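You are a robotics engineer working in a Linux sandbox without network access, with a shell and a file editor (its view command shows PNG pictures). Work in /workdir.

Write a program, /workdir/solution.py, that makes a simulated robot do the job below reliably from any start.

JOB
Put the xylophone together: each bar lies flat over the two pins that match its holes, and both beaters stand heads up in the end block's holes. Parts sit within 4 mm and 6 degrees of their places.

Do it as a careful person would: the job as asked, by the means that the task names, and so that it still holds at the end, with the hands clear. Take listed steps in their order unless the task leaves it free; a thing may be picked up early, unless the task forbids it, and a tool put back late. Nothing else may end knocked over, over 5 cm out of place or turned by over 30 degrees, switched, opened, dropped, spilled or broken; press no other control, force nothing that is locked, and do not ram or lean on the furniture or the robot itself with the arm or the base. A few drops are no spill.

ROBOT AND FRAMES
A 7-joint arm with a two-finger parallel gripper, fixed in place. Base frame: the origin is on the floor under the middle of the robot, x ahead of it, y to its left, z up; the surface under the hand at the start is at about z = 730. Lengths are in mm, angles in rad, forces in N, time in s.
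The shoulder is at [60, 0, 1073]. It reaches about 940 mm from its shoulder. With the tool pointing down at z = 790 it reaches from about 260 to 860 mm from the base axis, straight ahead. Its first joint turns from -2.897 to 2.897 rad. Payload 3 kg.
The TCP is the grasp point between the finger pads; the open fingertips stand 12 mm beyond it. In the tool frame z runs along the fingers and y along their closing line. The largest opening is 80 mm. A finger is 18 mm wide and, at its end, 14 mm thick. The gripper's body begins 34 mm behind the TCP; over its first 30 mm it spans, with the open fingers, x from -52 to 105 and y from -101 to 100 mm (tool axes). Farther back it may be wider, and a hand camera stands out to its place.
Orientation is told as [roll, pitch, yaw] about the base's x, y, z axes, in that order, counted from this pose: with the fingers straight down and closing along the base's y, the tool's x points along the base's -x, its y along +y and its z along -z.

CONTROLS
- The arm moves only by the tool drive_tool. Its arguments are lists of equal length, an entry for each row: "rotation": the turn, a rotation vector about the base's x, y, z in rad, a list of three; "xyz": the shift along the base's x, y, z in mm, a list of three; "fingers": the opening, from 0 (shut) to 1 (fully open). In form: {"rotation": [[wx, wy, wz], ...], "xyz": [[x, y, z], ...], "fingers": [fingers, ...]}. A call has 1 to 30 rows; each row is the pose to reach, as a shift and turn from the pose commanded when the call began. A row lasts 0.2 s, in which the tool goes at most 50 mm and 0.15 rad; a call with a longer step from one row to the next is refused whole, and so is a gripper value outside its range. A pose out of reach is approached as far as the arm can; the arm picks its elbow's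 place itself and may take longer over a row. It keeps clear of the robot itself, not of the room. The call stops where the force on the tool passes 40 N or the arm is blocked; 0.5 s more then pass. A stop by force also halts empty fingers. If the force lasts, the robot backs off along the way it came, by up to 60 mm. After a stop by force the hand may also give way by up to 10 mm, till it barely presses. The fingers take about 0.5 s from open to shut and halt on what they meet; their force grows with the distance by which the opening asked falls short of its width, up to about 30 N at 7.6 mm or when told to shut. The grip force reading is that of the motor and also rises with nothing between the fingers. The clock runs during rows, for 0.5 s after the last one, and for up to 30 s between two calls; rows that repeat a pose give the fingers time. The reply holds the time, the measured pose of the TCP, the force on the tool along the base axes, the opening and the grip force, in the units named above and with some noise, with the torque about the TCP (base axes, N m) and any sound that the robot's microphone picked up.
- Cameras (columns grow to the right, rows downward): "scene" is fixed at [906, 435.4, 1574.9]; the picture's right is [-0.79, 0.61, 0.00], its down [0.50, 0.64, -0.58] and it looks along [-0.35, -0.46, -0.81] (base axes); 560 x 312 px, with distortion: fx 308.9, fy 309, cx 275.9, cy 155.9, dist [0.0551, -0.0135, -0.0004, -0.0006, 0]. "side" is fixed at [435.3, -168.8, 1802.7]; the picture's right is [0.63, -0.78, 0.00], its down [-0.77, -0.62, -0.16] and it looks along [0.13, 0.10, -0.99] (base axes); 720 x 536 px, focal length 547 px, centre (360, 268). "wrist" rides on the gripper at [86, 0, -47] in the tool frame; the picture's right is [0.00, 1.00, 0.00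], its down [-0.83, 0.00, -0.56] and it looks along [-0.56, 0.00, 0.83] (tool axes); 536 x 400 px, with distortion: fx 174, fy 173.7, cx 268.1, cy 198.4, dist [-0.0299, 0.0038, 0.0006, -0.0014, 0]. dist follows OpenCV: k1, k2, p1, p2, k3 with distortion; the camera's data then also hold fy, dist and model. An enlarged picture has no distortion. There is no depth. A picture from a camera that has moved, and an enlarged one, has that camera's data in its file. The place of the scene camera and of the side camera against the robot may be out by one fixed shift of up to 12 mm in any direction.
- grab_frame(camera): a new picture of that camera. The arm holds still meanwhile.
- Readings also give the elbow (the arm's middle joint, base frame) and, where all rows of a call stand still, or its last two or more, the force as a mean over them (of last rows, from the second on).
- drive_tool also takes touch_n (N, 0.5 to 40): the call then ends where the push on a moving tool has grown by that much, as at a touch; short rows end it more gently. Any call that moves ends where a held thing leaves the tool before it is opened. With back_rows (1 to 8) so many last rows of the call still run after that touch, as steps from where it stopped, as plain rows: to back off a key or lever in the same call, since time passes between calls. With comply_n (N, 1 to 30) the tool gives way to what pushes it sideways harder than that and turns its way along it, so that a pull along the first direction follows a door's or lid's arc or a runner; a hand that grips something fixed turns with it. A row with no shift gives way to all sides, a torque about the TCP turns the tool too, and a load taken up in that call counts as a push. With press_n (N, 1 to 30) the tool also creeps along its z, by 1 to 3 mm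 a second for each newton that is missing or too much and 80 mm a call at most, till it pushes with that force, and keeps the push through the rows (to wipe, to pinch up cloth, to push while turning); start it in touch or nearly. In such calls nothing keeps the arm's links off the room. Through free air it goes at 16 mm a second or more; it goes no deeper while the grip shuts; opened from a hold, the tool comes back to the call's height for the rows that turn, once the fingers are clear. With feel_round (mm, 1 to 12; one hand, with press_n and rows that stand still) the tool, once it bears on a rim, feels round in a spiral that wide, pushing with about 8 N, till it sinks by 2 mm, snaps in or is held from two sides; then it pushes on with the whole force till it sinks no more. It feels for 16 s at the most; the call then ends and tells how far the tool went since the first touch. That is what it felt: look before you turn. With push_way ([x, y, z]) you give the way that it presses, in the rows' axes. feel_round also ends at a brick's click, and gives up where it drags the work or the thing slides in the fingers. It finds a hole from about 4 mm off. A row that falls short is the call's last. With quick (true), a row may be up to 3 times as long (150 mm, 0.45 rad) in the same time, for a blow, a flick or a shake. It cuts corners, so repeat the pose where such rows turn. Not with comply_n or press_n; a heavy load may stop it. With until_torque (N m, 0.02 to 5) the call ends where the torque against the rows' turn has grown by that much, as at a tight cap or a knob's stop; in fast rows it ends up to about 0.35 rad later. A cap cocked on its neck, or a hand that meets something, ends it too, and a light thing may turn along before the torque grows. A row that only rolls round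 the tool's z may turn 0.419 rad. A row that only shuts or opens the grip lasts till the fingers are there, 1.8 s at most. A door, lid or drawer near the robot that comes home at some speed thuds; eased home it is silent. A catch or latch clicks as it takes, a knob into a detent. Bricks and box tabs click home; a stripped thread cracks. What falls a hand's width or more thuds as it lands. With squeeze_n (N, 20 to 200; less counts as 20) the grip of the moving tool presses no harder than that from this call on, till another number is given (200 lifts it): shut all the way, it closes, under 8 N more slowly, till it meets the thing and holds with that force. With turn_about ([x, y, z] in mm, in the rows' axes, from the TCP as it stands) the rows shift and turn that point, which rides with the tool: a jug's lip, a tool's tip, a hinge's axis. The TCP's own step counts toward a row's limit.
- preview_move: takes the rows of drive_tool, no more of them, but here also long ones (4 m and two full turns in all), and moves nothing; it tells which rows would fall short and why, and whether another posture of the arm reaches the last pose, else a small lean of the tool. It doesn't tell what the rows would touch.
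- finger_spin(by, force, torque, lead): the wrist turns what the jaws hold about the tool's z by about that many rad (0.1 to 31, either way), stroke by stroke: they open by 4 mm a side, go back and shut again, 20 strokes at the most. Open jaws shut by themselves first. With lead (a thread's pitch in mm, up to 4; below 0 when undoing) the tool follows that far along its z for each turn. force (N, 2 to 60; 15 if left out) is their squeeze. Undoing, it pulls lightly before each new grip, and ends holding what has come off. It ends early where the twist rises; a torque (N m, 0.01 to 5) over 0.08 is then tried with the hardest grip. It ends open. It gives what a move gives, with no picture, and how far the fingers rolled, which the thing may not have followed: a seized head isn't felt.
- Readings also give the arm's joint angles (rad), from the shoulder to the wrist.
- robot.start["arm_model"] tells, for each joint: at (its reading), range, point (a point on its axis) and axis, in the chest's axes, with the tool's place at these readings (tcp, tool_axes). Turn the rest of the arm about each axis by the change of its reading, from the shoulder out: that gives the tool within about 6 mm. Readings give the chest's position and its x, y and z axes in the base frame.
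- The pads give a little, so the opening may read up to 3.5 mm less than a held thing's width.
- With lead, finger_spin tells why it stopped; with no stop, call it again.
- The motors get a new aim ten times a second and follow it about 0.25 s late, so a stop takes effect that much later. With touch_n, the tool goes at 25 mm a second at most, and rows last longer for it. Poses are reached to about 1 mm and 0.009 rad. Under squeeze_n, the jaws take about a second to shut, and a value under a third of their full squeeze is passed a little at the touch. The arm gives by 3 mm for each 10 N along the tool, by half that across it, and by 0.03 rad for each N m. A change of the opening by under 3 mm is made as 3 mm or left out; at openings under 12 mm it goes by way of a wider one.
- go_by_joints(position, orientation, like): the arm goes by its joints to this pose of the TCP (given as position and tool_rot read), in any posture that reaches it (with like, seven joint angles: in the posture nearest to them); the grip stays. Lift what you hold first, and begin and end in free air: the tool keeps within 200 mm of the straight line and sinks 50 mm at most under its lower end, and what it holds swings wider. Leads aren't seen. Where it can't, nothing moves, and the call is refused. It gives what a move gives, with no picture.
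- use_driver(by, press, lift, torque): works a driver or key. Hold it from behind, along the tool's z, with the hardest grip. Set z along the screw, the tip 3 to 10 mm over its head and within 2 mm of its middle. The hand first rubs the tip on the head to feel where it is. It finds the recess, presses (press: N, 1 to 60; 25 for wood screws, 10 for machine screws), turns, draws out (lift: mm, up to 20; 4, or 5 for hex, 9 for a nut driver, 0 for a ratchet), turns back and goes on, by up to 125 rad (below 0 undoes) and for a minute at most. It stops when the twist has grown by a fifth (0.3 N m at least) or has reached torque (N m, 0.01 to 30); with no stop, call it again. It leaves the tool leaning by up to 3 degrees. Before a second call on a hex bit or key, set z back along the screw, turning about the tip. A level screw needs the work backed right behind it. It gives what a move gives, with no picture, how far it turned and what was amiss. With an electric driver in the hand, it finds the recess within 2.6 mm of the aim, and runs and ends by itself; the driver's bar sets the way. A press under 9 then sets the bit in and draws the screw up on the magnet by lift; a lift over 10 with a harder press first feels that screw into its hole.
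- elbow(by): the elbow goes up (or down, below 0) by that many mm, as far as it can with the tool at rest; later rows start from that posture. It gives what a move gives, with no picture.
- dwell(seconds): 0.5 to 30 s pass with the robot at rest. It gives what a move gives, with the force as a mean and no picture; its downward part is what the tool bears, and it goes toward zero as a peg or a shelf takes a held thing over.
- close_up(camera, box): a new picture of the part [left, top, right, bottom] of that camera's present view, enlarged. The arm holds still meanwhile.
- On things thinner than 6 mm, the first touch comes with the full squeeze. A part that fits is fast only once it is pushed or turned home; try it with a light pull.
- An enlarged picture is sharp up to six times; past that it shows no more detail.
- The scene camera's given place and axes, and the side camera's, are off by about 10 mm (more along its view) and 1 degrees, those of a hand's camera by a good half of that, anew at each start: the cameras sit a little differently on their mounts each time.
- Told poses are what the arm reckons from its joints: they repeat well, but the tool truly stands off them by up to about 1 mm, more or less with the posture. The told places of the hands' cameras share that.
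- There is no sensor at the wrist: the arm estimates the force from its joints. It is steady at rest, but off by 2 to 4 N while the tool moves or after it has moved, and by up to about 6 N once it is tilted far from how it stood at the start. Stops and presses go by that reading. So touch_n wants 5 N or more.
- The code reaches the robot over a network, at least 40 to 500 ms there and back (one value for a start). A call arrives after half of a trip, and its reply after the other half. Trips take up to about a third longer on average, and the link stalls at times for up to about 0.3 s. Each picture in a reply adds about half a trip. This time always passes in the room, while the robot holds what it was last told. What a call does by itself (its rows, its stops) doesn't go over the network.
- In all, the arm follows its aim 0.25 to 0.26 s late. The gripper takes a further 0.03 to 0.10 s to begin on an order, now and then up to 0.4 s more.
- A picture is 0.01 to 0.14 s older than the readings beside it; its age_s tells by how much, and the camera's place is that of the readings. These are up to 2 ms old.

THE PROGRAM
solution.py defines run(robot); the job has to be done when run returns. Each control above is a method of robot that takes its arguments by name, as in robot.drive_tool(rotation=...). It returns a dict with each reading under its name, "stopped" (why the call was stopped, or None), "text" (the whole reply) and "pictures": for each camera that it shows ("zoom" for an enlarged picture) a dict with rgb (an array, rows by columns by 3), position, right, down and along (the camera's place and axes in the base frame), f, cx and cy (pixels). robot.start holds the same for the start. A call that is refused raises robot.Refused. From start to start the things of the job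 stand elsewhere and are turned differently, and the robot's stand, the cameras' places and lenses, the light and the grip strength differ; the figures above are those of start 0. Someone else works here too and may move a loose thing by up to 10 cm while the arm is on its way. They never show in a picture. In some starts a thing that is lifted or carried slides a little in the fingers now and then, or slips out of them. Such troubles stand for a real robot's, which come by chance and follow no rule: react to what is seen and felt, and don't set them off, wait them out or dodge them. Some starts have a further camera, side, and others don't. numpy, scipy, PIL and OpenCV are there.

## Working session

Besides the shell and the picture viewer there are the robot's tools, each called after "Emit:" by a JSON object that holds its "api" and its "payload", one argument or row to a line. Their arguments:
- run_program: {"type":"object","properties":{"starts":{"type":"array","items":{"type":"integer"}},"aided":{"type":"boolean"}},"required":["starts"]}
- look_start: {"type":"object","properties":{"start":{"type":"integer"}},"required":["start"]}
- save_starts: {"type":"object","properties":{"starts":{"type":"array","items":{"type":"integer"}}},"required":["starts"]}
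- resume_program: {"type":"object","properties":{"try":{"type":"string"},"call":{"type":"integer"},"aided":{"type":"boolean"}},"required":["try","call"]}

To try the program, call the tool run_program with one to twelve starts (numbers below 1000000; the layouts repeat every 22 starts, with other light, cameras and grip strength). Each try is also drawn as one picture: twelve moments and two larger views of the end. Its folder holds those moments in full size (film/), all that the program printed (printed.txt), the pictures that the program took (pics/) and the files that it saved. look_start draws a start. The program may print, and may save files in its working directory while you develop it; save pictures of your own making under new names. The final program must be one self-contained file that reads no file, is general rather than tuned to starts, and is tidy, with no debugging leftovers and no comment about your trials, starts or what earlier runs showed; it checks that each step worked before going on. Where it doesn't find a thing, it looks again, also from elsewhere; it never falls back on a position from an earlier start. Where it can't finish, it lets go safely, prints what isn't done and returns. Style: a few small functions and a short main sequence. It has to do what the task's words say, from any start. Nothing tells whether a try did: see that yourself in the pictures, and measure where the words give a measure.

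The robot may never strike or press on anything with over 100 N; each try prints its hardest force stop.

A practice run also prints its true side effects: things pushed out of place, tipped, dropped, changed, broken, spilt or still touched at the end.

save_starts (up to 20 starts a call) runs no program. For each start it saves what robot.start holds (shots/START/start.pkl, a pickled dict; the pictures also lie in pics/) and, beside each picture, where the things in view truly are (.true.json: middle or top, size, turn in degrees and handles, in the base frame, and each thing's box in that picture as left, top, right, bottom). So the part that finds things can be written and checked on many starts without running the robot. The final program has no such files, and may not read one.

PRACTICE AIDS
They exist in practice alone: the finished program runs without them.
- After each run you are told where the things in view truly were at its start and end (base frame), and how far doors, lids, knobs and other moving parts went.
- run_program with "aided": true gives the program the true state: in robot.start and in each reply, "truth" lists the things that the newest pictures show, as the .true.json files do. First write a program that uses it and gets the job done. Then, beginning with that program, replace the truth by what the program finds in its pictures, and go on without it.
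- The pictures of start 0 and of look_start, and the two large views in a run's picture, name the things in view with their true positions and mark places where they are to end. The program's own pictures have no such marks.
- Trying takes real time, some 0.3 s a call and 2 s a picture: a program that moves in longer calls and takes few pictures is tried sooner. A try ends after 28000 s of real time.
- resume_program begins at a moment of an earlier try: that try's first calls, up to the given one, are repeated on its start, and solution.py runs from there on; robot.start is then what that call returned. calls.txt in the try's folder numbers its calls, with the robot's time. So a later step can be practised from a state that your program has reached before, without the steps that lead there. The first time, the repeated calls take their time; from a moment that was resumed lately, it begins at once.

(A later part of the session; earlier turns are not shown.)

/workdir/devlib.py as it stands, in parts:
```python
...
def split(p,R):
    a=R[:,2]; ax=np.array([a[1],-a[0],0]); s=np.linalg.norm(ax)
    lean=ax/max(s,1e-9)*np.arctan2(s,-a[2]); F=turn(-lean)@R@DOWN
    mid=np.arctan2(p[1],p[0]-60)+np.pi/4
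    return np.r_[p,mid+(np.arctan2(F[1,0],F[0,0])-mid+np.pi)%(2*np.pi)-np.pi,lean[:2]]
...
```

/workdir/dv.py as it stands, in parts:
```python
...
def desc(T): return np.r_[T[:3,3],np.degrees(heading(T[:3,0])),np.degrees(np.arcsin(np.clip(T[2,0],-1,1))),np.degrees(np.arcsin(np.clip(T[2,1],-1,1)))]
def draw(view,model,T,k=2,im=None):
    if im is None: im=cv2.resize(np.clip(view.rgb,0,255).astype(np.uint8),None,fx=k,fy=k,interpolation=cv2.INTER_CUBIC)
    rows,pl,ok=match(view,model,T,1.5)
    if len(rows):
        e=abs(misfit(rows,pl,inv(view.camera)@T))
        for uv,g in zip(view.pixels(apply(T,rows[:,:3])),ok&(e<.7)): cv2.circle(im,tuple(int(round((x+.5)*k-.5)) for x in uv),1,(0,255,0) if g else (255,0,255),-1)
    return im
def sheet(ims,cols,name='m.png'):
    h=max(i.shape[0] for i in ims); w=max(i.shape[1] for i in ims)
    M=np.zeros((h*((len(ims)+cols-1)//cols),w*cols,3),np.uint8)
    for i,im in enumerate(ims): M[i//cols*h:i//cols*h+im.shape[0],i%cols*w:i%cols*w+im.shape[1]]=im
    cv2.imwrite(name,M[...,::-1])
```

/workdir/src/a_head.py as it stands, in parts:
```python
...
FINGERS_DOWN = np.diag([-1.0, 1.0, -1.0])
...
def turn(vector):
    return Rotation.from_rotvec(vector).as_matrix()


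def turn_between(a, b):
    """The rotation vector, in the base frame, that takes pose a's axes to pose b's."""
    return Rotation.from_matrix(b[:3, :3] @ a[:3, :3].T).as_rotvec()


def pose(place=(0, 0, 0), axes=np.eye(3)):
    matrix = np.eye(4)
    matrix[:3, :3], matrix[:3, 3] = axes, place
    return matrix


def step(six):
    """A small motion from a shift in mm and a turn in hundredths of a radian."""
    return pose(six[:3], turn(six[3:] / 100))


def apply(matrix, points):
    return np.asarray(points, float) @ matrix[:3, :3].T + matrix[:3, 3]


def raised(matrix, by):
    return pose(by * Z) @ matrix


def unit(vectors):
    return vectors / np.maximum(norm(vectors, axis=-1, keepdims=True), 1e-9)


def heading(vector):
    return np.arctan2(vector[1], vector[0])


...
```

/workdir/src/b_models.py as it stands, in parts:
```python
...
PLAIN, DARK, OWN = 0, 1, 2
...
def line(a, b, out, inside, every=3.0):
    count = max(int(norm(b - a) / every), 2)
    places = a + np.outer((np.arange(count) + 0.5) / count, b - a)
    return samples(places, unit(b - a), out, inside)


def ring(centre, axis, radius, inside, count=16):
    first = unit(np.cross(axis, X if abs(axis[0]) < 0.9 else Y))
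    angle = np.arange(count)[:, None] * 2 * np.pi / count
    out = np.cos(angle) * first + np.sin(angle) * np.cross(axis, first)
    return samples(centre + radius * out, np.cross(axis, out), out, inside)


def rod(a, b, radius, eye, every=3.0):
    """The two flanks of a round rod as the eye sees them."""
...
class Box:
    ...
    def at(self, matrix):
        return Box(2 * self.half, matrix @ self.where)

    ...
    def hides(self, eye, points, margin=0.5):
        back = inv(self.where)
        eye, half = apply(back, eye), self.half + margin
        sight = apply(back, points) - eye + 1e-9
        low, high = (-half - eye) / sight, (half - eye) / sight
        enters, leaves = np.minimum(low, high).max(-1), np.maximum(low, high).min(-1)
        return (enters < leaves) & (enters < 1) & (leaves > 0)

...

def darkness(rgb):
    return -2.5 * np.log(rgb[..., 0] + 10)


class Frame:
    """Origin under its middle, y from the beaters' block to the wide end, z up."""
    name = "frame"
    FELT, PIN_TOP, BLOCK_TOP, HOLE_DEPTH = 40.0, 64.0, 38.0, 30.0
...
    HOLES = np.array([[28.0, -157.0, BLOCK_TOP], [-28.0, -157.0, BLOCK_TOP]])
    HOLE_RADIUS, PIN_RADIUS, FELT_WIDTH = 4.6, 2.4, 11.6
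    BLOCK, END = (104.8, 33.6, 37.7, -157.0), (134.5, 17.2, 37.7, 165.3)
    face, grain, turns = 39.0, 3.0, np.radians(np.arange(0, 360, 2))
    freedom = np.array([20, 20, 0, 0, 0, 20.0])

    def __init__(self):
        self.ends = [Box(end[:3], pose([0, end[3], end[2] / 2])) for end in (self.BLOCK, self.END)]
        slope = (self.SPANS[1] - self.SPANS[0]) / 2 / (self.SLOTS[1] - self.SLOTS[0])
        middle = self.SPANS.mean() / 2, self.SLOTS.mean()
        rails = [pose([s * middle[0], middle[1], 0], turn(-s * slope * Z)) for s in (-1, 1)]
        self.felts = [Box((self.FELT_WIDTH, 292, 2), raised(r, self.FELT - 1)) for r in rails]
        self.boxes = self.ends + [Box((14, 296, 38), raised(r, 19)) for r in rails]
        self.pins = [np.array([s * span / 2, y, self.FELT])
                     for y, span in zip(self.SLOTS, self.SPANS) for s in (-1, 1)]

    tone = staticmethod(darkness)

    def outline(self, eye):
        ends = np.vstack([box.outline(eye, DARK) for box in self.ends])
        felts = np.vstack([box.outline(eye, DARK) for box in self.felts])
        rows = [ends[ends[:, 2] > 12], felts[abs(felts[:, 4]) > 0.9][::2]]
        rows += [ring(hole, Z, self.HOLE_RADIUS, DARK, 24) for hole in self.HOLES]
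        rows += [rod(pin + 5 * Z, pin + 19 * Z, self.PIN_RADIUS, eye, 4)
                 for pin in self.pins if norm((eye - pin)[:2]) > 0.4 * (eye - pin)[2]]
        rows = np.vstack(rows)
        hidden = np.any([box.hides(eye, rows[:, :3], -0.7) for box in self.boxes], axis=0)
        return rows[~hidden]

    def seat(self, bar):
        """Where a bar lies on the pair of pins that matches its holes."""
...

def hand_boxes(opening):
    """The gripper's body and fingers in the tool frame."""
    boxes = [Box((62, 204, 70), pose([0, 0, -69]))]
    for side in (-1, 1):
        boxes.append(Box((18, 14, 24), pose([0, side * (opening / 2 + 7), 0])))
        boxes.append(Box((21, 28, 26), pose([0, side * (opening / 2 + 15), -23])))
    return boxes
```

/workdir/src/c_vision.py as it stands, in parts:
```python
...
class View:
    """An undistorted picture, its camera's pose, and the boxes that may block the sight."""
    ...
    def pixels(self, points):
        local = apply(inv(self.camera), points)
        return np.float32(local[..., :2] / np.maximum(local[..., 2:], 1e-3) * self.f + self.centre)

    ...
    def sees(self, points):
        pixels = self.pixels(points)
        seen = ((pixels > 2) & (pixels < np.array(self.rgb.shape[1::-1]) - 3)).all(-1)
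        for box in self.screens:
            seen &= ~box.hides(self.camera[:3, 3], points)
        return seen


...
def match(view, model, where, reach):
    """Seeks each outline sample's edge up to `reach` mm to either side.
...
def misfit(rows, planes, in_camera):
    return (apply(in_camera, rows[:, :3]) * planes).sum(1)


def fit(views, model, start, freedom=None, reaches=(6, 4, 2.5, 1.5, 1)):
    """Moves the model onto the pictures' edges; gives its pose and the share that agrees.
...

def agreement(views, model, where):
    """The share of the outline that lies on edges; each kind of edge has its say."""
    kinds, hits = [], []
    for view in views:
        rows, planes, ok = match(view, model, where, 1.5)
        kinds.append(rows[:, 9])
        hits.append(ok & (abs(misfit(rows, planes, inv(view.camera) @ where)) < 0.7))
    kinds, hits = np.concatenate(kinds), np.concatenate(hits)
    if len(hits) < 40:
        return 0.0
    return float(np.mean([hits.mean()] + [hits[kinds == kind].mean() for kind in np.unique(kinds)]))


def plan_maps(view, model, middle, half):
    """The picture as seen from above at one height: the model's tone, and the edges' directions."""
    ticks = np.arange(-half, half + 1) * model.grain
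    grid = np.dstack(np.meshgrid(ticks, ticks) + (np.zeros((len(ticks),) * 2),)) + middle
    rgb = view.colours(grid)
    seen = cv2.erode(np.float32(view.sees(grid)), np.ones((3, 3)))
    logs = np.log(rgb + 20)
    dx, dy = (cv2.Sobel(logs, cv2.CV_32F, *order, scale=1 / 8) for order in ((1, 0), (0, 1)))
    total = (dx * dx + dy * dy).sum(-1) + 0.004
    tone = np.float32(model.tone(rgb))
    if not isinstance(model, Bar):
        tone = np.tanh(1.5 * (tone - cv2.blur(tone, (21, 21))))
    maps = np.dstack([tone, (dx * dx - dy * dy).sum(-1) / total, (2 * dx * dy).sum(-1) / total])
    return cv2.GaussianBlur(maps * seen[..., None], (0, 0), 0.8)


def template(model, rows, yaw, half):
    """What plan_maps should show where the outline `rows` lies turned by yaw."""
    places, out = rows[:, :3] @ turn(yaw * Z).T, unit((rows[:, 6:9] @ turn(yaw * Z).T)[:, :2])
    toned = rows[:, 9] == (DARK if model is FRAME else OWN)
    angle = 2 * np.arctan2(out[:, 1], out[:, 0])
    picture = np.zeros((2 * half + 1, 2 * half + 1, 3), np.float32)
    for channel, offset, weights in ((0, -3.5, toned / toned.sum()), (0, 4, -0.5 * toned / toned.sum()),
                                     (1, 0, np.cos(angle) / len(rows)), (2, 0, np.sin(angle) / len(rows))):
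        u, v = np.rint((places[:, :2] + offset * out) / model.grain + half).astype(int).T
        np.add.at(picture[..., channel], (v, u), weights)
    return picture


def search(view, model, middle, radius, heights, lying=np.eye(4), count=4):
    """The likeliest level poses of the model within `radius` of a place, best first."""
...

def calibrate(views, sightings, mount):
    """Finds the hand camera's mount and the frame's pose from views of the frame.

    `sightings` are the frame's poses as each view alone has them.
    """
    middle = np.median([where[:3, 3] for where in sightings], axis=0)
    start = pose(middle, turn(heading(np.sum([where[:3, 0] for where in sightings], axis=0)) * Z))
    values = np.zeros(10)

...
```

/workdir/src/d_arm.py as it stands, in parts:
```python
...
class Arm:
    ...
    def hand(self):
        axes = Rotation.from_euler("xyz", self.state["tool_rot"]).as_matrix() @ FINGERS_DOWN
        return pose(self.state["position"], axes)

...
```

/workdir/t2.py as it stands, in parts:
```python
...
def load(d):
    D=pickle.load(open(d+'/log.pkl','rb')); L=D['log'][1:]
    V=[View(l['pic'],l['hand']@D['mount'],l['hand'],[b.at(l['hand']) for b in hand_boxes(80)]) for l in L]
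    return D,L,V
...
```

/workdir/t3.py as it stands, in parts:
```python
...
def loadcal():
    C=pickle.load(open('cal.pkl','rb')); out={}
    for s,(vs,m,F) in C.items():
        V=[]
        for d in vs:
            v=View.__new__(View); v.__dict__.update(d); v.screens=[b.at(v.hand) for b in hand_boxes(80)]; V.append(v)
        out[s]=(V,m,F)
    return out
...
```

```bash
cd /workdir; grep -h -i -A3 preview runs/*/solution.py | head -30; for r in 005 006 007; do echo == $r; grep -v '   err' runs/${r}_start0/printed.txt | cut -c1-420 | head -24; done; ls runs/008_start0/pics | head; python -c "
import pickle;s=pickle.load(open('shots/0/start.pkl','rb'));print(s['arm_model']); print(s.keys())"
```

```text
== 005
dict_keys(['stopped', 'text', '2.76 times; it has an f, cx and cy of its own', 'truth', 'pictures'])
== 006
  fine 0 [-0.2  0.1 -0.5] 0.0027
  fine 1 [ 0.1 -0.2  0.1] 0.0088
  fine 2 [ 0.1 -0.1  0. ] 0.0027
  fine 0 [ 0.2  0.3 -0.1] 0.0089
  fine 1 [ 0.3  0.5 -0.1] 0.0075
  fine 2 [-0.3 -0.2 -0.1] 0.0027
grip 14.0 [596.4, 214.5, 765.1] [-0.002, 0.0, -1.569] [1.0, 0.7, 0.4] 24.1 30.0 [0.609, 0.632, -0.208, 2.072, 0.278, 0.466, 1.758] None
lift 15.4 [597.3, 214.6, 835.2] [-0.002, 0.0, -1.569] [0.1, -1.0, -0.9] 24.1 29.7 [0.653, 0.475, -0.267, 2.107, 0.22, 0.588, 1.798] None
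  fine 0 [ 0.2 -0.5  0.3] 0.0076
  fine 1 [ 0.2  0.7 -0.2] 0.0099
  fine 2 [-0.4 -0.1 -0.5] 0.0076
down 24.6 [677.0, 57.2, 797.9] [0.0, -0.003, -0.002] [0.7, -0.6, -0.5] 24.1 29.2 [0.101, 0.625, -0.009, 1.937, 0.01, 0.576, 0.087] None
grip 26.2 [677.1, 57.1, 797.7] [-0.007, 0.002, -0.002] [1.3, 0.3, 1.7] 32.2 0.1 [0.108, 0.627, -0.014, 1.932, 0.003, 0.585, 0.094] None
  fine 0 [ 0.2  0.6 -0.5] 0.0073
  fine 1 [-0.5 -0.2  0.9] 0.004
  fine 2 [ 0.1  0.  -0.7] 0.0064
  fine 0 [ 0.5 -0.2  0.3] 0.003
  fine 1 [ 0.4 -0.2  0.2] 0.003
  fine 2 [-0.3  0.9 -0.7] 0.0073
grip 39.5 [661.8, -374.3, 764.6] [0.005, 0.004, 1.571] [0.7, -0.6, 0.8] 24.1 30.6 [-0.684, 0.927, 0.155, 1.478, -0.19, 0.754, -2.021] None
lift 40.9 [661.9, -375.2, 835.5] [0.002, -0.003, 1.571] [0.5, 0.4, 0.1] 24.1 30.0 [-0.705, 0.792, 0.182, 1.52, -0.169, 0.846, -2.037] None
  fine 0 [ 0.   1.  -0.2] 0.0036
  fine 1 [-0.1 -0.4 -0.2] 0.0036
  fine 2 [-0.1 -0.3  0.3] 0.0081
== 007
grip 9.3 [792.8, 212.0, 763.1] [0.098, 0.0, -1.567] [-0.9, -0.8, 0.6] 6.7 29.9 [0.513, 1.089, -0.321, 1.241, 0.361, 0.771, 1.689] None
up 17.2 [639.9, -237.6, 920.6] [-2.176, 1.571, 1.924] [0.9, -2.3, -1.1] 6.7 29.9 [-0.541, 0.742, -0.227, 1.787, 1.581, 1.752, 0.621] None
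!! stopped in row 15: the force on the tool changed by as much as was asked; the commanded pose now lies on the row's line, as far along as the tool got None
in [0, 0, 0] 23.8 [705.9, -236.9, 837.3] [-1.313, 1.571, 2.787] [-0.1, 0.6, -1.3] 6.7 30.0 [-0.529, 1.045, -0.178, 1.456, 1.66, 1.698, 0.654] stopped in row 15: the force on the tool changed by as much as was asked; the commanded pose now lies on the row's line, as far along as the tool got
!! stopped in row 15: the force on the tool changed by as much as was asked; the commanded pose now lies on the row's line, as far along as the tool got None
in [1, 0, 0] 30.1 [706.2, -237.0, 837.3] [-1.237, 1.571, 2.862] [-1.2, -0.5, -3.5] 6.7 30.1 [-0.539, 1.045, -0.164, 1.452, 1.648, 1.689, 0.654] stopped in row 15: the force on the tool changed by as much as was asked; the commanded pose now lies on the row's line, as far along as the tool got
!! stopped in row 15: the force on the tool changed by as much as was asked; the commanded pose now lies on the row's line, as far along as the tool got None
in [0, 1, 0] 36.4 [705.4, -235.8, 837.2] [-1.428, 1.571, 2.681] [-0.4, 1.5, -1.6] 6.7 30.1 [-0.55, 1.045, -0.15, 1.45, 1.632, 1.686, 0.654] stopped in row 15: the force on the tool changed by as much as was asked; the commanded pose now lies on the row's line, as far along as the tool got
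!! stopped in row 15: the force on the tool changed by as much as was asked; the commanded pose now lies on the row's line, as far along as the tool got None
in [-1, 0, 0] 42.8 [704.8, -236.5, 837.2] [-1.681, 1.571, 2.419] [0.8, 0.2, -1.7] 6.7 30.0 [-0.562, 1.04, -0.134, 1.459, 1.627, 1.674, 0.649] stopped in row 15: the force on the tool changed by as much as was asked; the commanded pose now lies on the row's line, as far along as the tool got
!! stopped in row 15: the force on the tool changed by as much as was asked; the commanded pose now lies on the row's line, as far along as the tool got None
in [0, -1, 0] 49.2 [704.8, -237.9, 837.0] [-1.56, 1.569, 2.54] [-0.4, 1.1, -0.4] 7.0 29.7 [-0.572, 1.04, -0.12, 1.456, 1.616, 1.667, 0.653] stopped in row 15: the force on the tool changed by as much as was asked; the commanded pose now lies on the row's line, as far along as the tool got
!! stopped in row 5: the force on the tool changed by as much as was asked; the commanded pose now lies on the row's line, as far along as the tool got None
in [2.5, 0, 0] 53.5 [707.8, -237.0, 866.1] [-1.48, 1.571, 2.62] [0.3, -0.1, -1.0] 7.0 30.6 [-0.574, 0.976, -0.113, 1.494, 1.609, 1.66, 0.677] stopped in row 5: the force on the tool changed by as much as was asked; the commanded pose now lies on the row's line, as far along as the tool got
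time: 66.8
position: [703.4, -236.3, 836.0]
tool_rot: [2.314, 1.565, 0.133]
contact_force: [1.5, -1.0, -1.7]
mean force: [0.49, -0.37, 2.65]
moment: [0.02, 0.07, 0.05]
gripper_width: 6.7
gripper_force: 28.9
joint angles: [-0.593, 1.038, -0.094, 1.461, 1.597, 1.656, 0.641]
elbow: [315.9, -181.9, 1163.0]
000_scene.json
000_scene.png
000_side.json
000_side.png
000_wrist.json
000_wrist.png
001_zoom.json
001_zoom.png
004_zoom.json
004_zoom.png
{'at': [0.09407, -0.25552, -0.36809, 2.36562, -0.10647, 1.01735, -0.20577], 'range': [[-2.86234, 2.86234], [-1.72788, 1.72788], [-2.86234, 2.86234], [0.10472, 3.03687], [-2.86234, 2.86234], [-0.57596, 3.12414], [-3.64774, 2.07694]], 'point': [[60.0, 0.0, 0.0], [60.0, 0.0, 0.0], [-19.5, -7.5, 305.7], [57.4, -30.1, 325.2], [417.5, -114.6, 193.2], [417.5, -114.6, 193.2], [503.7, -132.6, 86.2]], 'axis': [[0.0, 0.0, 1.0], [-0.0939, 0.9956, 0.0], [-0.2517, -0.0237, 0.9675], [0.259, 0.9616, 0.091], [0.8327, -0.1746, -0.5254], [0.2056, 0.9786, 0.0006], [0.0004, 0.0006, -1.0]], 'slides': [False, False, False, False, False, False, False], 'tcp': [503.7, -132.6, -13.8], 'tool_axes': [[-1.0, 0.0014, -0.0004], [0.0014, 1.0, 0.0006], [0.0004, 0.0006, -1.0]]}
dict_keys(['stopped', 'text', 'time', 'position', 'tool_rot', 'contact_force', 'moment', 'gripper_width', 'gripper_force', 'joint angles', 'elbow', 'chest position', 'chest axes', 'pictures', 'arm_model'])
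```

```bash
cd /workdir; python - <<'EOF'
import re
p='src/b_models.py'; s=open(p).read()
i=s.index('def darkness(rgb)'); j=s.index('def hand_boxes')
s=s[:i]+'''def darkness(rgb):
    return -2.5 * np.log(rgb[..., 0] + 10)


# A model tells its boxes, its outline, the tone that sets it off, and for the search the height
# of its face, the grain in mm and the turns to try. `where` is its pose as last seen.

class Frame:
    """Origin under its middle, y from the beaters' block to the wide end, z up."""
    name, where = "frame", None
    FELT, PIN_TOP, BLOCK_TOP, HOLE_DEPTH = 40.2, 64.0, 37.7, 29.0
    SLOTS = -121.4 + 37.0 * np.arange(8)            # the pairs of pins along y
    SPANS = 60.2 + 4.44 * np.arange(8)              # from pin to pin in each pair
    HOLES = np.array([[28.0, -157.0, BLOCK_TOP], [-28.0, -157.0, BLOCK_TOP]])
    HOLE_RADIUS, PIN_RADIUS, FELT_WIDTH = 4.55, 2.4, 11.6
    ENDS = (104.8, 33.6, BLOCK_TOP, -157.0), (134.5, 17.2, BLOCK_TOP, 165.3)
    face, grain, turns = 39.0, 3.0, np.radians(np.arange(0, 360, 2))
    freedom, sure = np.array([20, 20, 20, 0, 0, 20.0]), 0.68
    tone = staticmethod(darkness)

    def __init__(self):
        self.ends = [Box(end[:3], pose([0, end[3], end[2] / 2])) for end in self.ENDS]
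        slope = (self.SPANS[1] - self.SPANS[0]) / 2 / (self.SLOTS[1] - self.SLOTS[0])
        middle = self.SPANS.mean() / 2, self.SLOTS.mean()
        rails = [pose([s * middle[0], middle[1], 0], turn(-s * slope * Z)) for s in (-1, 1)]
        self.felts = [Box((self.FELT_WIDTH, 292, 2), raised(r, self.FELT - 1)) for r in rails]
        self.wood = self.ends + [Box((14, 296, 38), raised(r, 19)) for r in rails]
        self.pins = [np.array([s * span / 2, y, self.FELT])
                     for y, span in zip(self.SLOTS, self.SPANS) for s in (-1, 1)]
        height = self.PIN_TOP - self.FELT
        self.boxes = self.wood + [Box((5, 5, height), pose(pin + height / 2 * Z)) for pin in self.pins]
        self.fitted = {}                            # the parts that are on it, and their poses there

    def outline(self, eye):
        ends = np.vstack([box.outline(eye, DARK) for box in self.ends])
        felts = np.vstack([box.outline(eye, DARK) for box in self.felts])
        rows = [ends[ends[:, 2] > 12], felts[abs(felts[:, 4]) > 0.9][::2]]
        rows += [ring(hole, Z, self.HOLE_RADIUS, DARK, 24) for hole in self.HOLES]
        rows += [rod(pin + 5 * Z, pin + 19 * Z, self.PIN_RADIUS, eye, 4)
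                 for pin in self.pins if norm((eye - pin)[:2]) > 0.4 * (eye - pin)[2]]
        rows = np.vstack(rows)
        hidden = [box.hides(eye, rows[:, :3], -0.7) for box in self.wood]
        hidden += [box.at(seat).hides(eye, rows[:, :3], 1.2)
                   for part, seat in self.fitted.items() for box in part.boxes]
        return rows[~np.any(hidden, axis=0)]

    def score(self, hits, kinds, colours):
        return hits.mean()


class Bar:
    """Origin in its middle, x along it, z through its holes."""
    where = None
    WIDTH, THICK, HOLE_RADIUS = 25.0, 12.7, 3.6
    face, grain, turns = THICK / 2, 1.5, np.radians(np.arange(0, 180, 3))
    freedom, sure = np.array([20, 20, 20, 10, 20, 20.0]), 0.6

    def __init__(self, colour, length, hue, hue_range, saturation):
        self.name, self.length, self.span = colour + " bar", length, 0.555 * length
        self.hue, self.hue_range, self.saturation = hue, hue_range, saturation
        self.boxes = [Box((length, self.WIDTH, self.THICK), pose())]

    def tone(self, rgb):
        hue, saturation, _ = cv2.split(cv2.cvtColor(np.float32(rgb / 255), cv2.COLOR_RGB2HSV))
        off = ((hue - self.hue + 180) % 360 - 180) / self.hue_range
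        return np.exp(-off ** 2 / 2) * np.clip((saturation - self.saturation) / 0.2, 0, 1)

    def outline(self, eye):
        top = np.sign(eye[2]) * self.THICK / 2 * Z
        holes = [ring(top + s * self.span / 2 * X, Z, self.HOLE_RADIUS, DARK)
                 for s in (-1, 1) if abs(eye[2]) > 0.3 * norm(eye)]
        return np.vstack([self.boxes[0].outline(eye, OWN)] + holes)

    def score(self, hits, kinds, colours):
        return min(hits.mean(), 4 * self.tone(colours[None, kinds == OWN]).mean())


class Beater:
    """Origin in its middle, x from the handle's end to the head."""
    name, where = "beater", None
    LENGTH, RADIUS, HEAD = 159.0, 3.75, 10.9
    TIP, BALL = -LENGTH / 2 * X, (LENGTH / 2 - HEAD) * X
    face, grain, turns = 0.0, 1.5, np.radians(np.arange(0, 360, 2))
    freedom, sure = np.array([20, 20, 20, 0, 20, 20.0]), 0.48
    boxes = [Box((LENGTH, 2 * RADIUS, 2 * RADIUS), pose()), Box([2 * HEAD] * 3, pose(BALL))]

    @staticmethod
    def tone(rgb):
        return 2.5 * np.log(rgb.min(-1) + 20)

    def outline(self, eye):
        sight, sine = unit(eye - self.BALL), self.HEAD / norm(eye - self.BALL)
        ball = ring(self.BALL + sine * self.HEAD * sight, sight,
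                    self.HEAD * np.sqrt(1 - sine ** 2), OWN, 48)
        shaft = rod(self.TIP + 2 * X, self.BALL - self.HEAD * X, self.RADIUS, eye)
        shaft = shaft[unit(eye - shaft[:, :3]) @ sight < np.sqrt(1 - sine ** 2)]
        end = ring(self.TIP, X, self.RADIUS - 0.4, PLAIN)
        end = end[end[:, 6:9] @ unit(eye * [0, 1, 1]) * np.sign(eye[0] - self.TIP[0]) > 0.5]
        end[:, 6:9] = -X
        return np.vstack([ball, shaft, end])

    def score(self, hits, kinds, colours):
        return min(hits[kinds == kind].sum() / max((kinds == kind).sum(), 24) for kind in (PLAIN, OWN))


# colour, length, hue, its range, the least saturation
BARS = [("pink", 109, 328, 13, 0.15), ("purple", 117, 274, 15, 0.25), ("blue", 125, 226, 13, 0.25),
        ("teal", 133, 182, 15, 0.2), ("green", 141, 122, 22, 0.15), ("yellow", 149, 44, 6, 0.45),
        ("orange", 157, 19, 5, 0.5), ("red", 165, 358, 7, 0.35)]


'''+s[j:]
open(p,'w').write(s)

p='src/c_vision.py'; s=open(p).read()
i=s.index('def agreement('); j=s.index('def plan_maps')
s=s[:i]+'''def agreement(views, model, where):
    """From 0 to 1, how well the pictures show the model at that pose."""
    kinds, hits, colours = [], [], []
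    for view in views:
        rows, planes, ok = match(view, model, where, 1.5)
        if len(rows):
            allowed = max(0.7, 0.6 * norm((view.camera - where)[:3, 3]) / view.f)
            hits.append(ok & (abs(misfit(rows, planes, inv(view.camera) @ where)) < allowed))
            kinds.append(rows[:, 9])
            colours.append(view.colours(apply(where, rows[None, :, :3] - 3 * rows[:, 6:9]))[0])
    if sum(map(len, hits)) < 50:
        return 0.0
    return float(model.score(*map(np.concatenate, (hits, kinds, colours))))


'''+s[j:]
s=s.replace("(DARK if model is FRAME else OWN)","(DARK if isinstance(model, Frame) else OWN)")
i=s.index('def calibrate(')
s=s[:i]+'''def spot(views, model, middle, radius, heights, freedom=None, count=3):
    """Searches the first view and fits to all; gives the best pose and its agreement."""
    fits = [fit(views, model, guess, freedom, (10, 6, 4, 2.5, 1.5, 1))
            for guess in search(views[0], model, middle, radius, heights, count=count)]
    return max(fits, key=lambda found: found[1])


def solve_mount(views, frame, sightings, mount):
    """Finds the hand camera's mount and the frame's pose from views of the frame.

    `sightings` are the frame's poses as each view alone has them.
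    """
    middle = np.median([where[:3, 3] for where in sightings], axis=0)
    start = pose(middle, turn(heading(np.sum([where[:3, 0] for where in sightings], axis=0)) * Z))
    values = np.zeros(10)

    def result(values):
        return mount @ step(values[:6]), start @ step(np.r_[values[6:9], 0, 0, values[9]])

    for reach in (1.5, 2, 1.5, 1):
        matches = [match(view, frame, where, reach) for view, where in zip(views, sightings)]

        def errors(values):
            camera, where = result(values)
            return np.concatenate([misfit(rows[ok], planes[ok], inv(view.hand @ camera) @ where)
                                   for view, (rows, planes, ok) in zip(views, matches)])

        if not values.any():
            values = least_squares(errors, values, loss="soft_l1").x
        values = least_squares(errors, values, loss="cauchy", f_scale=0.5).x
        camera, where = result(values)
        sightings = [where] * len(views)
        for view in views:
            view.camera = view.hand @ camera
    return camera, where


'''
open(p,'w').write(s)
EOF
cat >> dv.py <<'EOF'
FRAME=Frame(); BARL=[Bar(*b) for b in BARS]
EOF
cat > t7.py <<'EOF'
from t3 import *
C=loadcal(); V,m,F=C[0]; B=Beater()
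def views(r):
    out=[]
    for l in pickle.load(open(f'runs/{r}_start0/log.pkl','rb')):
        st=l['state']; H=pose(st['position'],Rotation.from_euler('xyz',st['tool_rot']).as_matrix()@FINGERS_DOWN)
        out.append(View(l['pic'],H@m,H,[b.at(H) for b in hand_boxes(st['gripper_width'])]))
    return out
A=views('006'); D=views('007'); ims=[]
for v,part,g in ((A[4],BARL[7],pose([0,0,9.3],FINGERS_DOWN)),(A[10],BARL[6],pose([0,0,9.3],FINGERS_DOWN)),(D[0],B,pose([-6,0,0])),(D[1],B,pose([-6,0,0])),(A[16],B,pose([5,0,0]))):
    T,a=fit([v],part,v.hand@g,None,(10,6,4,2.5,1.5,1)); G=inv(v.hand)@T
    print(part.name,G[:3,3],1000*turn_between(g,G),round(a,2))
    im=draw(v,part,T)
    v.screens+=[b.at(T) for b in part.boxes]
    W,a=fit([v],FRAME,F,[20,20,1,0,0,20]); print('   frame',desc(W),round(a,2))
    ims.append(draw(v,FRAME,W,im=im))
sheet(ims[:4],2)
EOF
python t7.py
```

```text
red bar [ 0.5  -0.25  7.48] [-15.8   -2.28   3.34] 1.0
   frame [677.81 -80.83 742.74  -0.16   0.     0.  ] 0.92
orange bar [ 0.93 -0.38  6.76] [29.92  0.08  1.77] 0.99
   frame [677.73 -80.78 742.56  -0.04   0.     0.  ] 0.86
beater [ 18.94   9.98 -52.97] [   0.  -852.8 -171.9] 0.65
   frame [677.89 -80.96 743.41  -0.01   0.     0.  ] 0.76
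beater [-6.  0. -0.] [-0. -0. -0.] 0.0
   frame [677.97 -80.09 742.78  -0.09   0.     0.  ] 0.0
beater [ 6.07  0.28 -6.16] [ -0.   -61.11  -7.22] 0.98
   frame [676.77 -81.03 752.46  -0.17   0.     0.  ] 0.39
```

View /workdir/m.png

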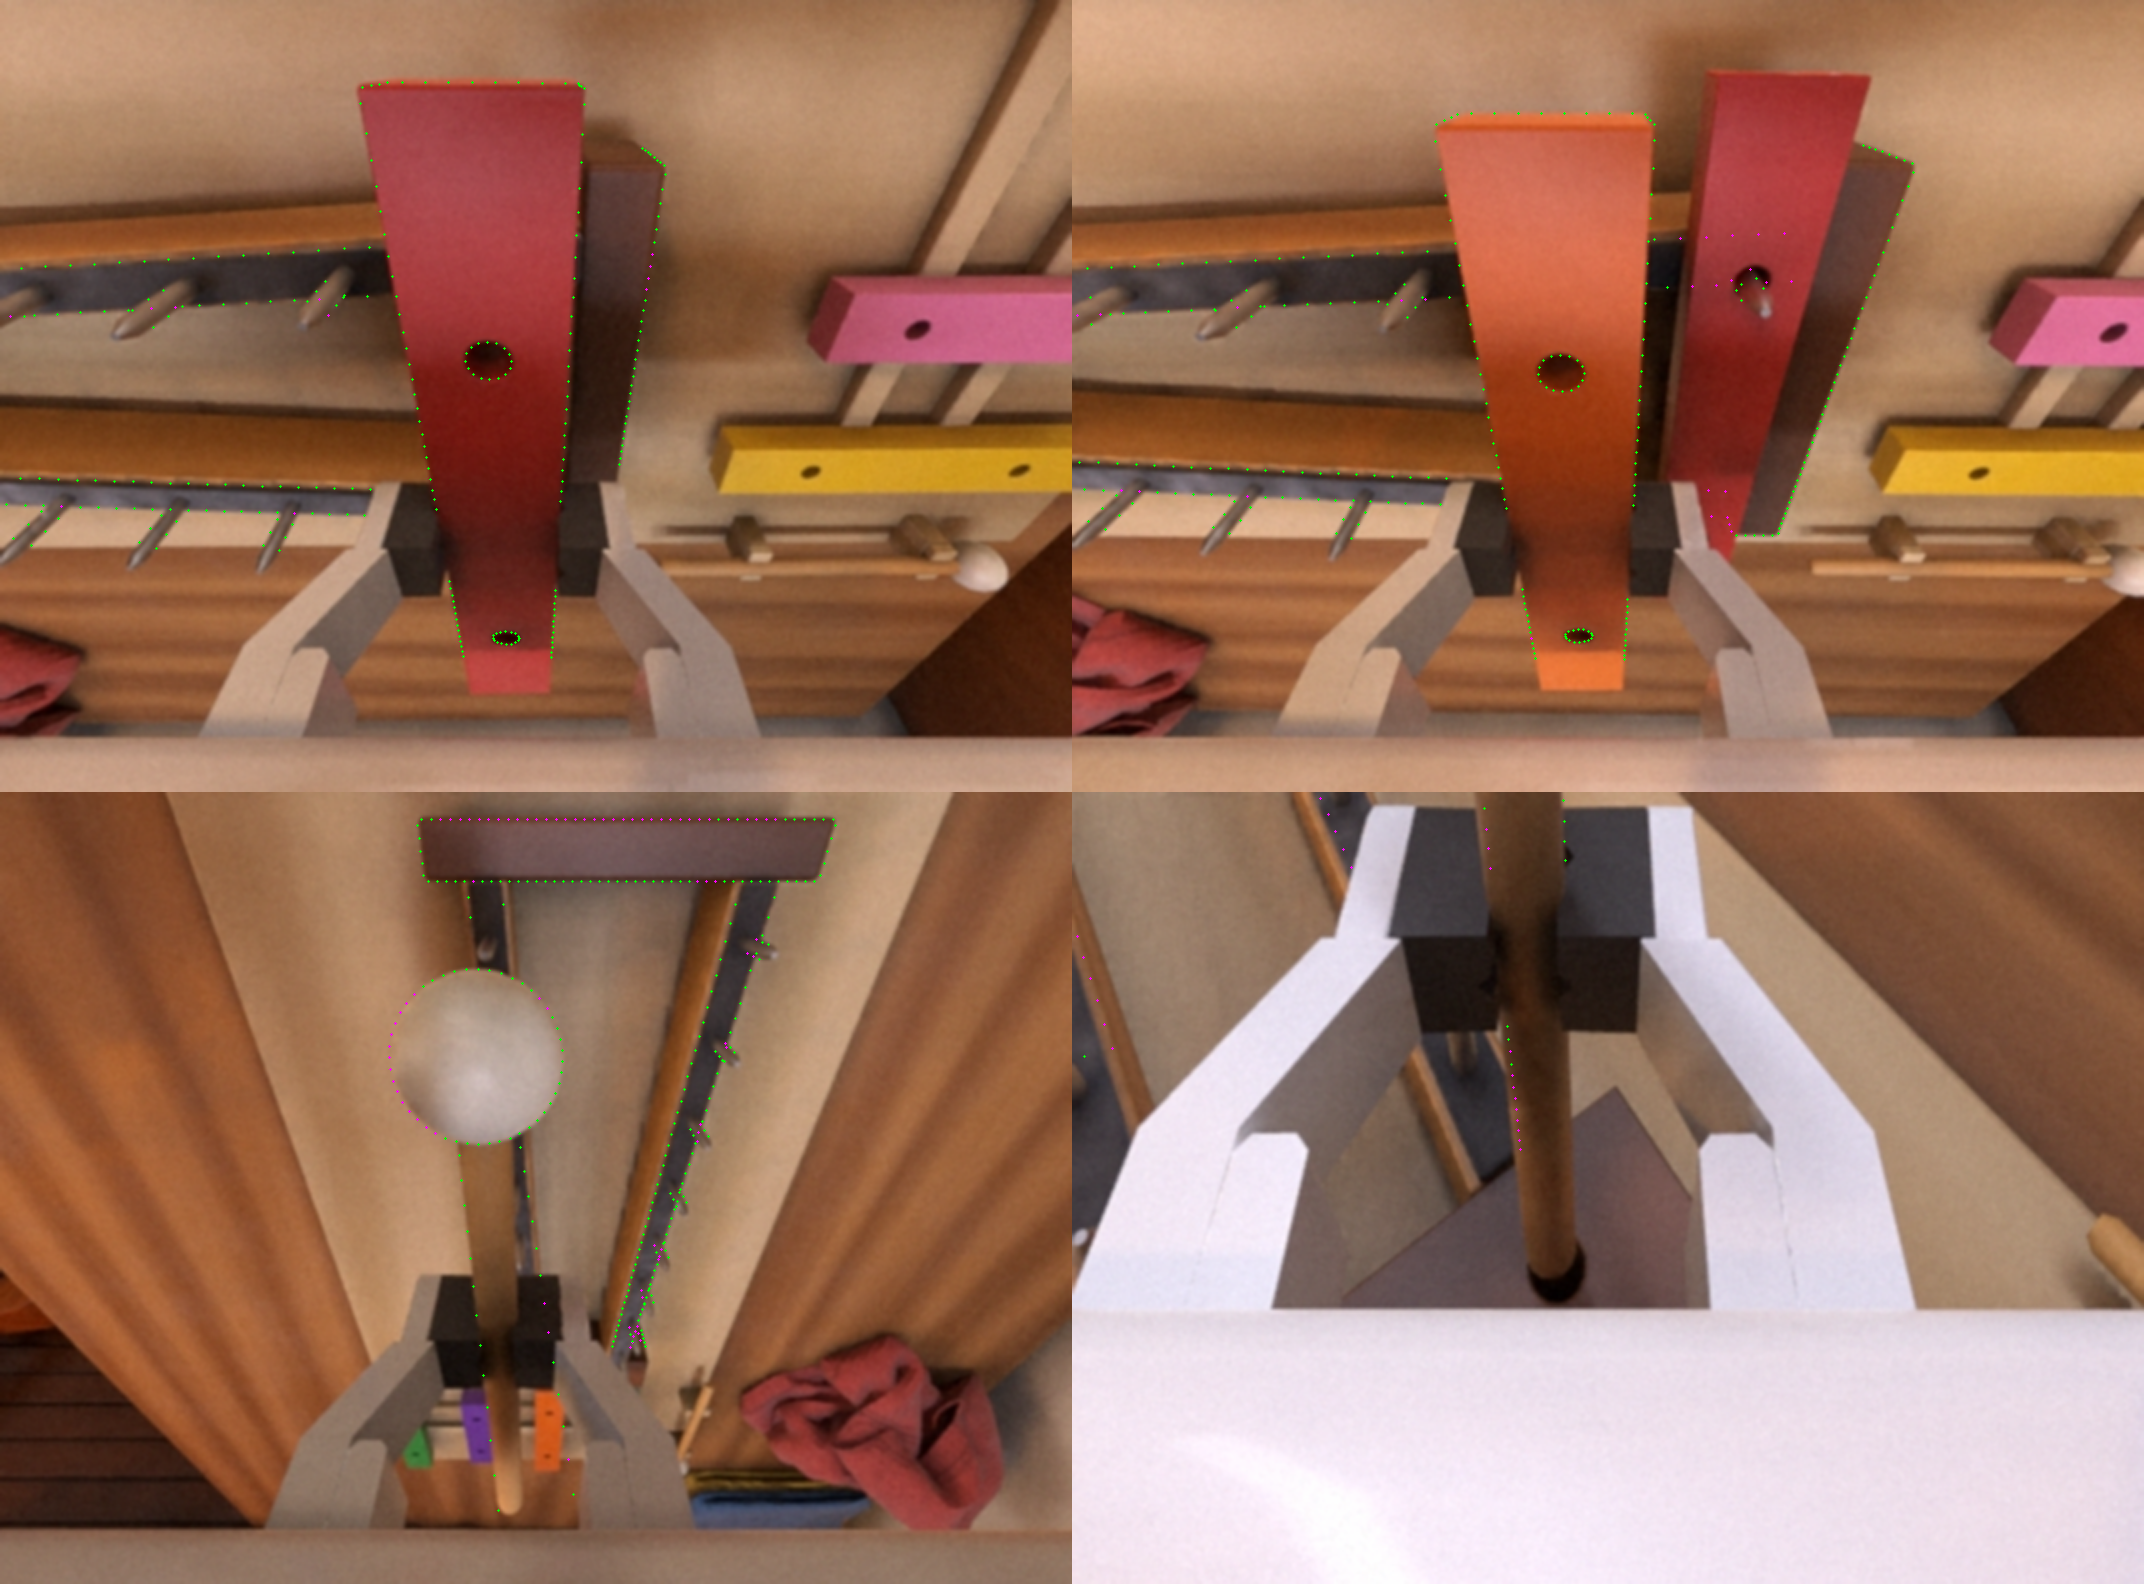

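```bash
cd /workdir; cat > t8.py <<'EOF'
from t3 import *
C=loadcal(); ims=[]
def pads(op,d=(9,0,7.5,-6,12)):
    hx,yi,yo,z0,z1=d
    return [Box((2*hx,yo-yi,z1-z0),pose([0,s*(op/2+(yi+yo)/2),(z0+z1)/2])) for s in(-1,1)]
def dr(v,boxes,k,im=None):
    im=cv2.resize(np.clip(v.rgb*1.6,0,255).astype(np.uint8),None,fx=k,fy=k,interpolation=cv2.INTER_CUBIC)
    for b in boxes:
        rows=b.at(v.hand).outline(v.camera[:3,3],1)
        for uv in v.pixels(rows[:,:3]): cv2.circle(im,tuple(int(round((x+.5)*k-.5)) for x in uv),2,(0,255,0),-1)
    return im
V,m,F=C[0]
for l in pickle.load(open('runs/006_start0/log.pkl','rb'))[:2]:
    st=l['state']; H=pose(st['position'],Rotation.from_euler('xyz',st['tool_rot']).as_matrix()@FINGERS_DOWN)
    ims.append(dr(View(l['pic'],H@m,H),pads(80),1.5))
for s in (2,20):
    v=C[s][0][10]; im=dr(v,pads(80),4); ims.append(im[900:1500,650:1500])
sheet(ims,2)
EOF
python t8.py
```

```text
(no output)
```

View /workdir/m.png

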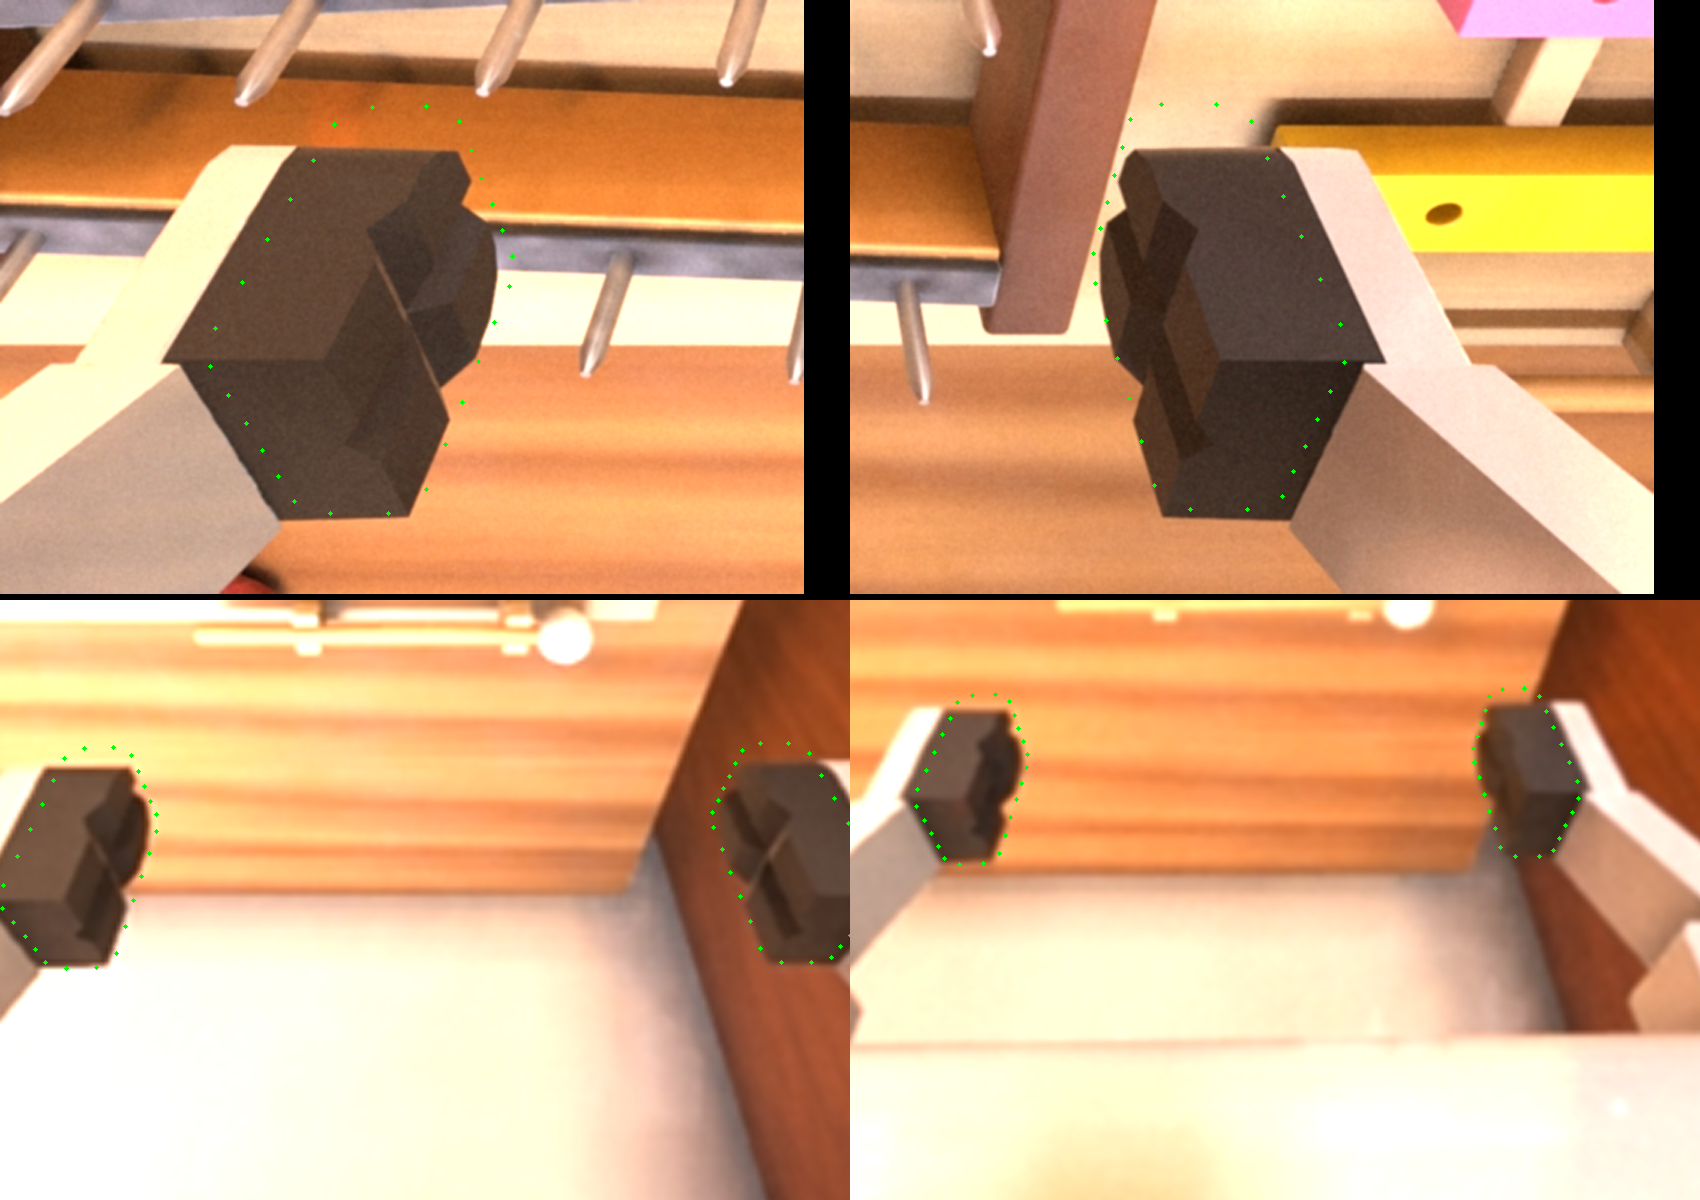

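```bash
cd /workdir; cat > t9.py <<'EOF'
from t3 import *
class Pads:
    tone=staticmethod(darkness)
    def __init__(s,d,op=80): s.d=d; s.op=op
    def outline(s,eye):
        top,bot,side,back,inner=s.d; R=[]
        for k in(-1,1):
            P=lambda x,y,z: np.array([x,k*(s.op/2+y),z])
            R+=[line(P(9,2,top),P(9,8,top),Z,DARK,.7),line(P(-9,1,bot),P(-9,7,bot),-Z,DARK,.7),line(P(9,side,-4),P(9,side,7),k*Y,DARK,.7),line(P(7,back,bot),P(-7,back,bot),k*Y,DARK,1)]
        return np.vstack(R)
def ids(): return np.concatenate([[i]*n for _ in(0,1) for i,n in enumerate((8,8,15,14))])
if __name__=='__main__':
  C=loadcal(); d=np.array([8.6,-6.3,9.2,8.2,0])
  for it in range(2):
    for s,(V,m,F) in C.items():
        W=[]
        for v in V:
            v.screens=[]
            if v.sees(apply(v.hand,Pads(d).outline(0)[:,:3])).all(): W.append(v)
        M=[match(v,Pads(d),v.hand,1.5) for v in W]
        def e(t): return np.concatenate([misfit(r[ok],p[ok],inv(pose(t)@m)) for r,p,ok in M])
        r=least_squares(e,np.zeros(3),loss='cauchy',f_scale=.2); I=np.concatenate([ids()[ok] for _,_,ok in M]); S=np.concatenate([r_[ok][:,1]>0 for r_,_,ok in M])
        sg=np.concatenate([np.sign((p[ok]@m[:3,:3].T*r_[ok][:,6:9]).sum(1)) for r_,p,ok in M])
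        print(s,len(W),r.x,np.array([-np.median((r.fun*sg)[(I==i)&(S==k)]) for i in range(4) for k in (0,1)]),np.median(abs(r.fun)).round(2))
    break
  # body edge
  for s,(V,m,F) in C.items():
    v=V[10]; col=v.rgb[:,258:278].mean((1,2)); print(s,m[:3,3],v.rgb.shape,v.centre)
    g=np.abs(np.diff(v.rgb[:,258:278].mean(1),axis=0)).sum(1); 
    for r in np.argsort(-g[335:])[:3]+335:
        dr=m[:3,:3]@[0,(r+.5-v.centre[1])/v.f,1]; t=(-34-m[2,3])/dr[2]; print('   ',r,round(g[r]),'x at z=-34',round(m[0,3]+t*dr[0],1),'slope',round(dr[2]/dr[0],3))
EOF
python t9.py
```

```text
0 7 [-0.06  0.3   0.34] [ 0.12 -0.12 -0.39 -0.16 -0.02 -0.05  0.04  0.09] 0.07
2 7 [-0.67  0.14  0.11] [ 0.35  0.33 -0.2  -0.03 -0.07 -0.08  0.07  0.24] 0.11
6 7 [-0.25 -0.11 -0.05] [ 0.24  0.23 -0.13 -0.05 -0.09 -0.09  0.11  0.18] 0.12
20 7 [-0.26  0.2  -0.26] [ 0.04  0.01 -0.27 -0.05 -0.03 -0.06  0.04  0.1 ] 0.07
0 [ 86.24   6.6  -54.41] (396, 536, 3) [265.7 196.9]
    343 23 x at z=-34 6.0 slope -0.255
    340 20 x at z=-34 9.4 slope -0.265
    344 19 x at z=-34 4.9 slope -0.251
2 [ 83.65  -3.05 -37.76] (396, 536, 3) [265.7 196.9]
    361 2 x at z=-34 61.8 slope -0.172
    346 2 x at z=-34 66.7 slope -0.221
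    360 1 x at z=-34 62.2 slope -0.175
6 [ 88.18  -0.15 -43.76] (396, 536, 3) [265.7 196.9]
    383 54 x at z=-34 5.8 slope -0.119
    384 20 x at z=-34 3.9 slope -0.116
    382 15 x at z=-34 7.7 slope -0.121
20 [ 95.86   1.87 -58.02] (396, 536, 3) [265.7 196.9]
    336 22 x at z=-34 8.5 slope -0.275
    335 17 x at z=-34 9.7 slope -0.279
    337 14 x at z=-34 7.3 slope -0.271
```

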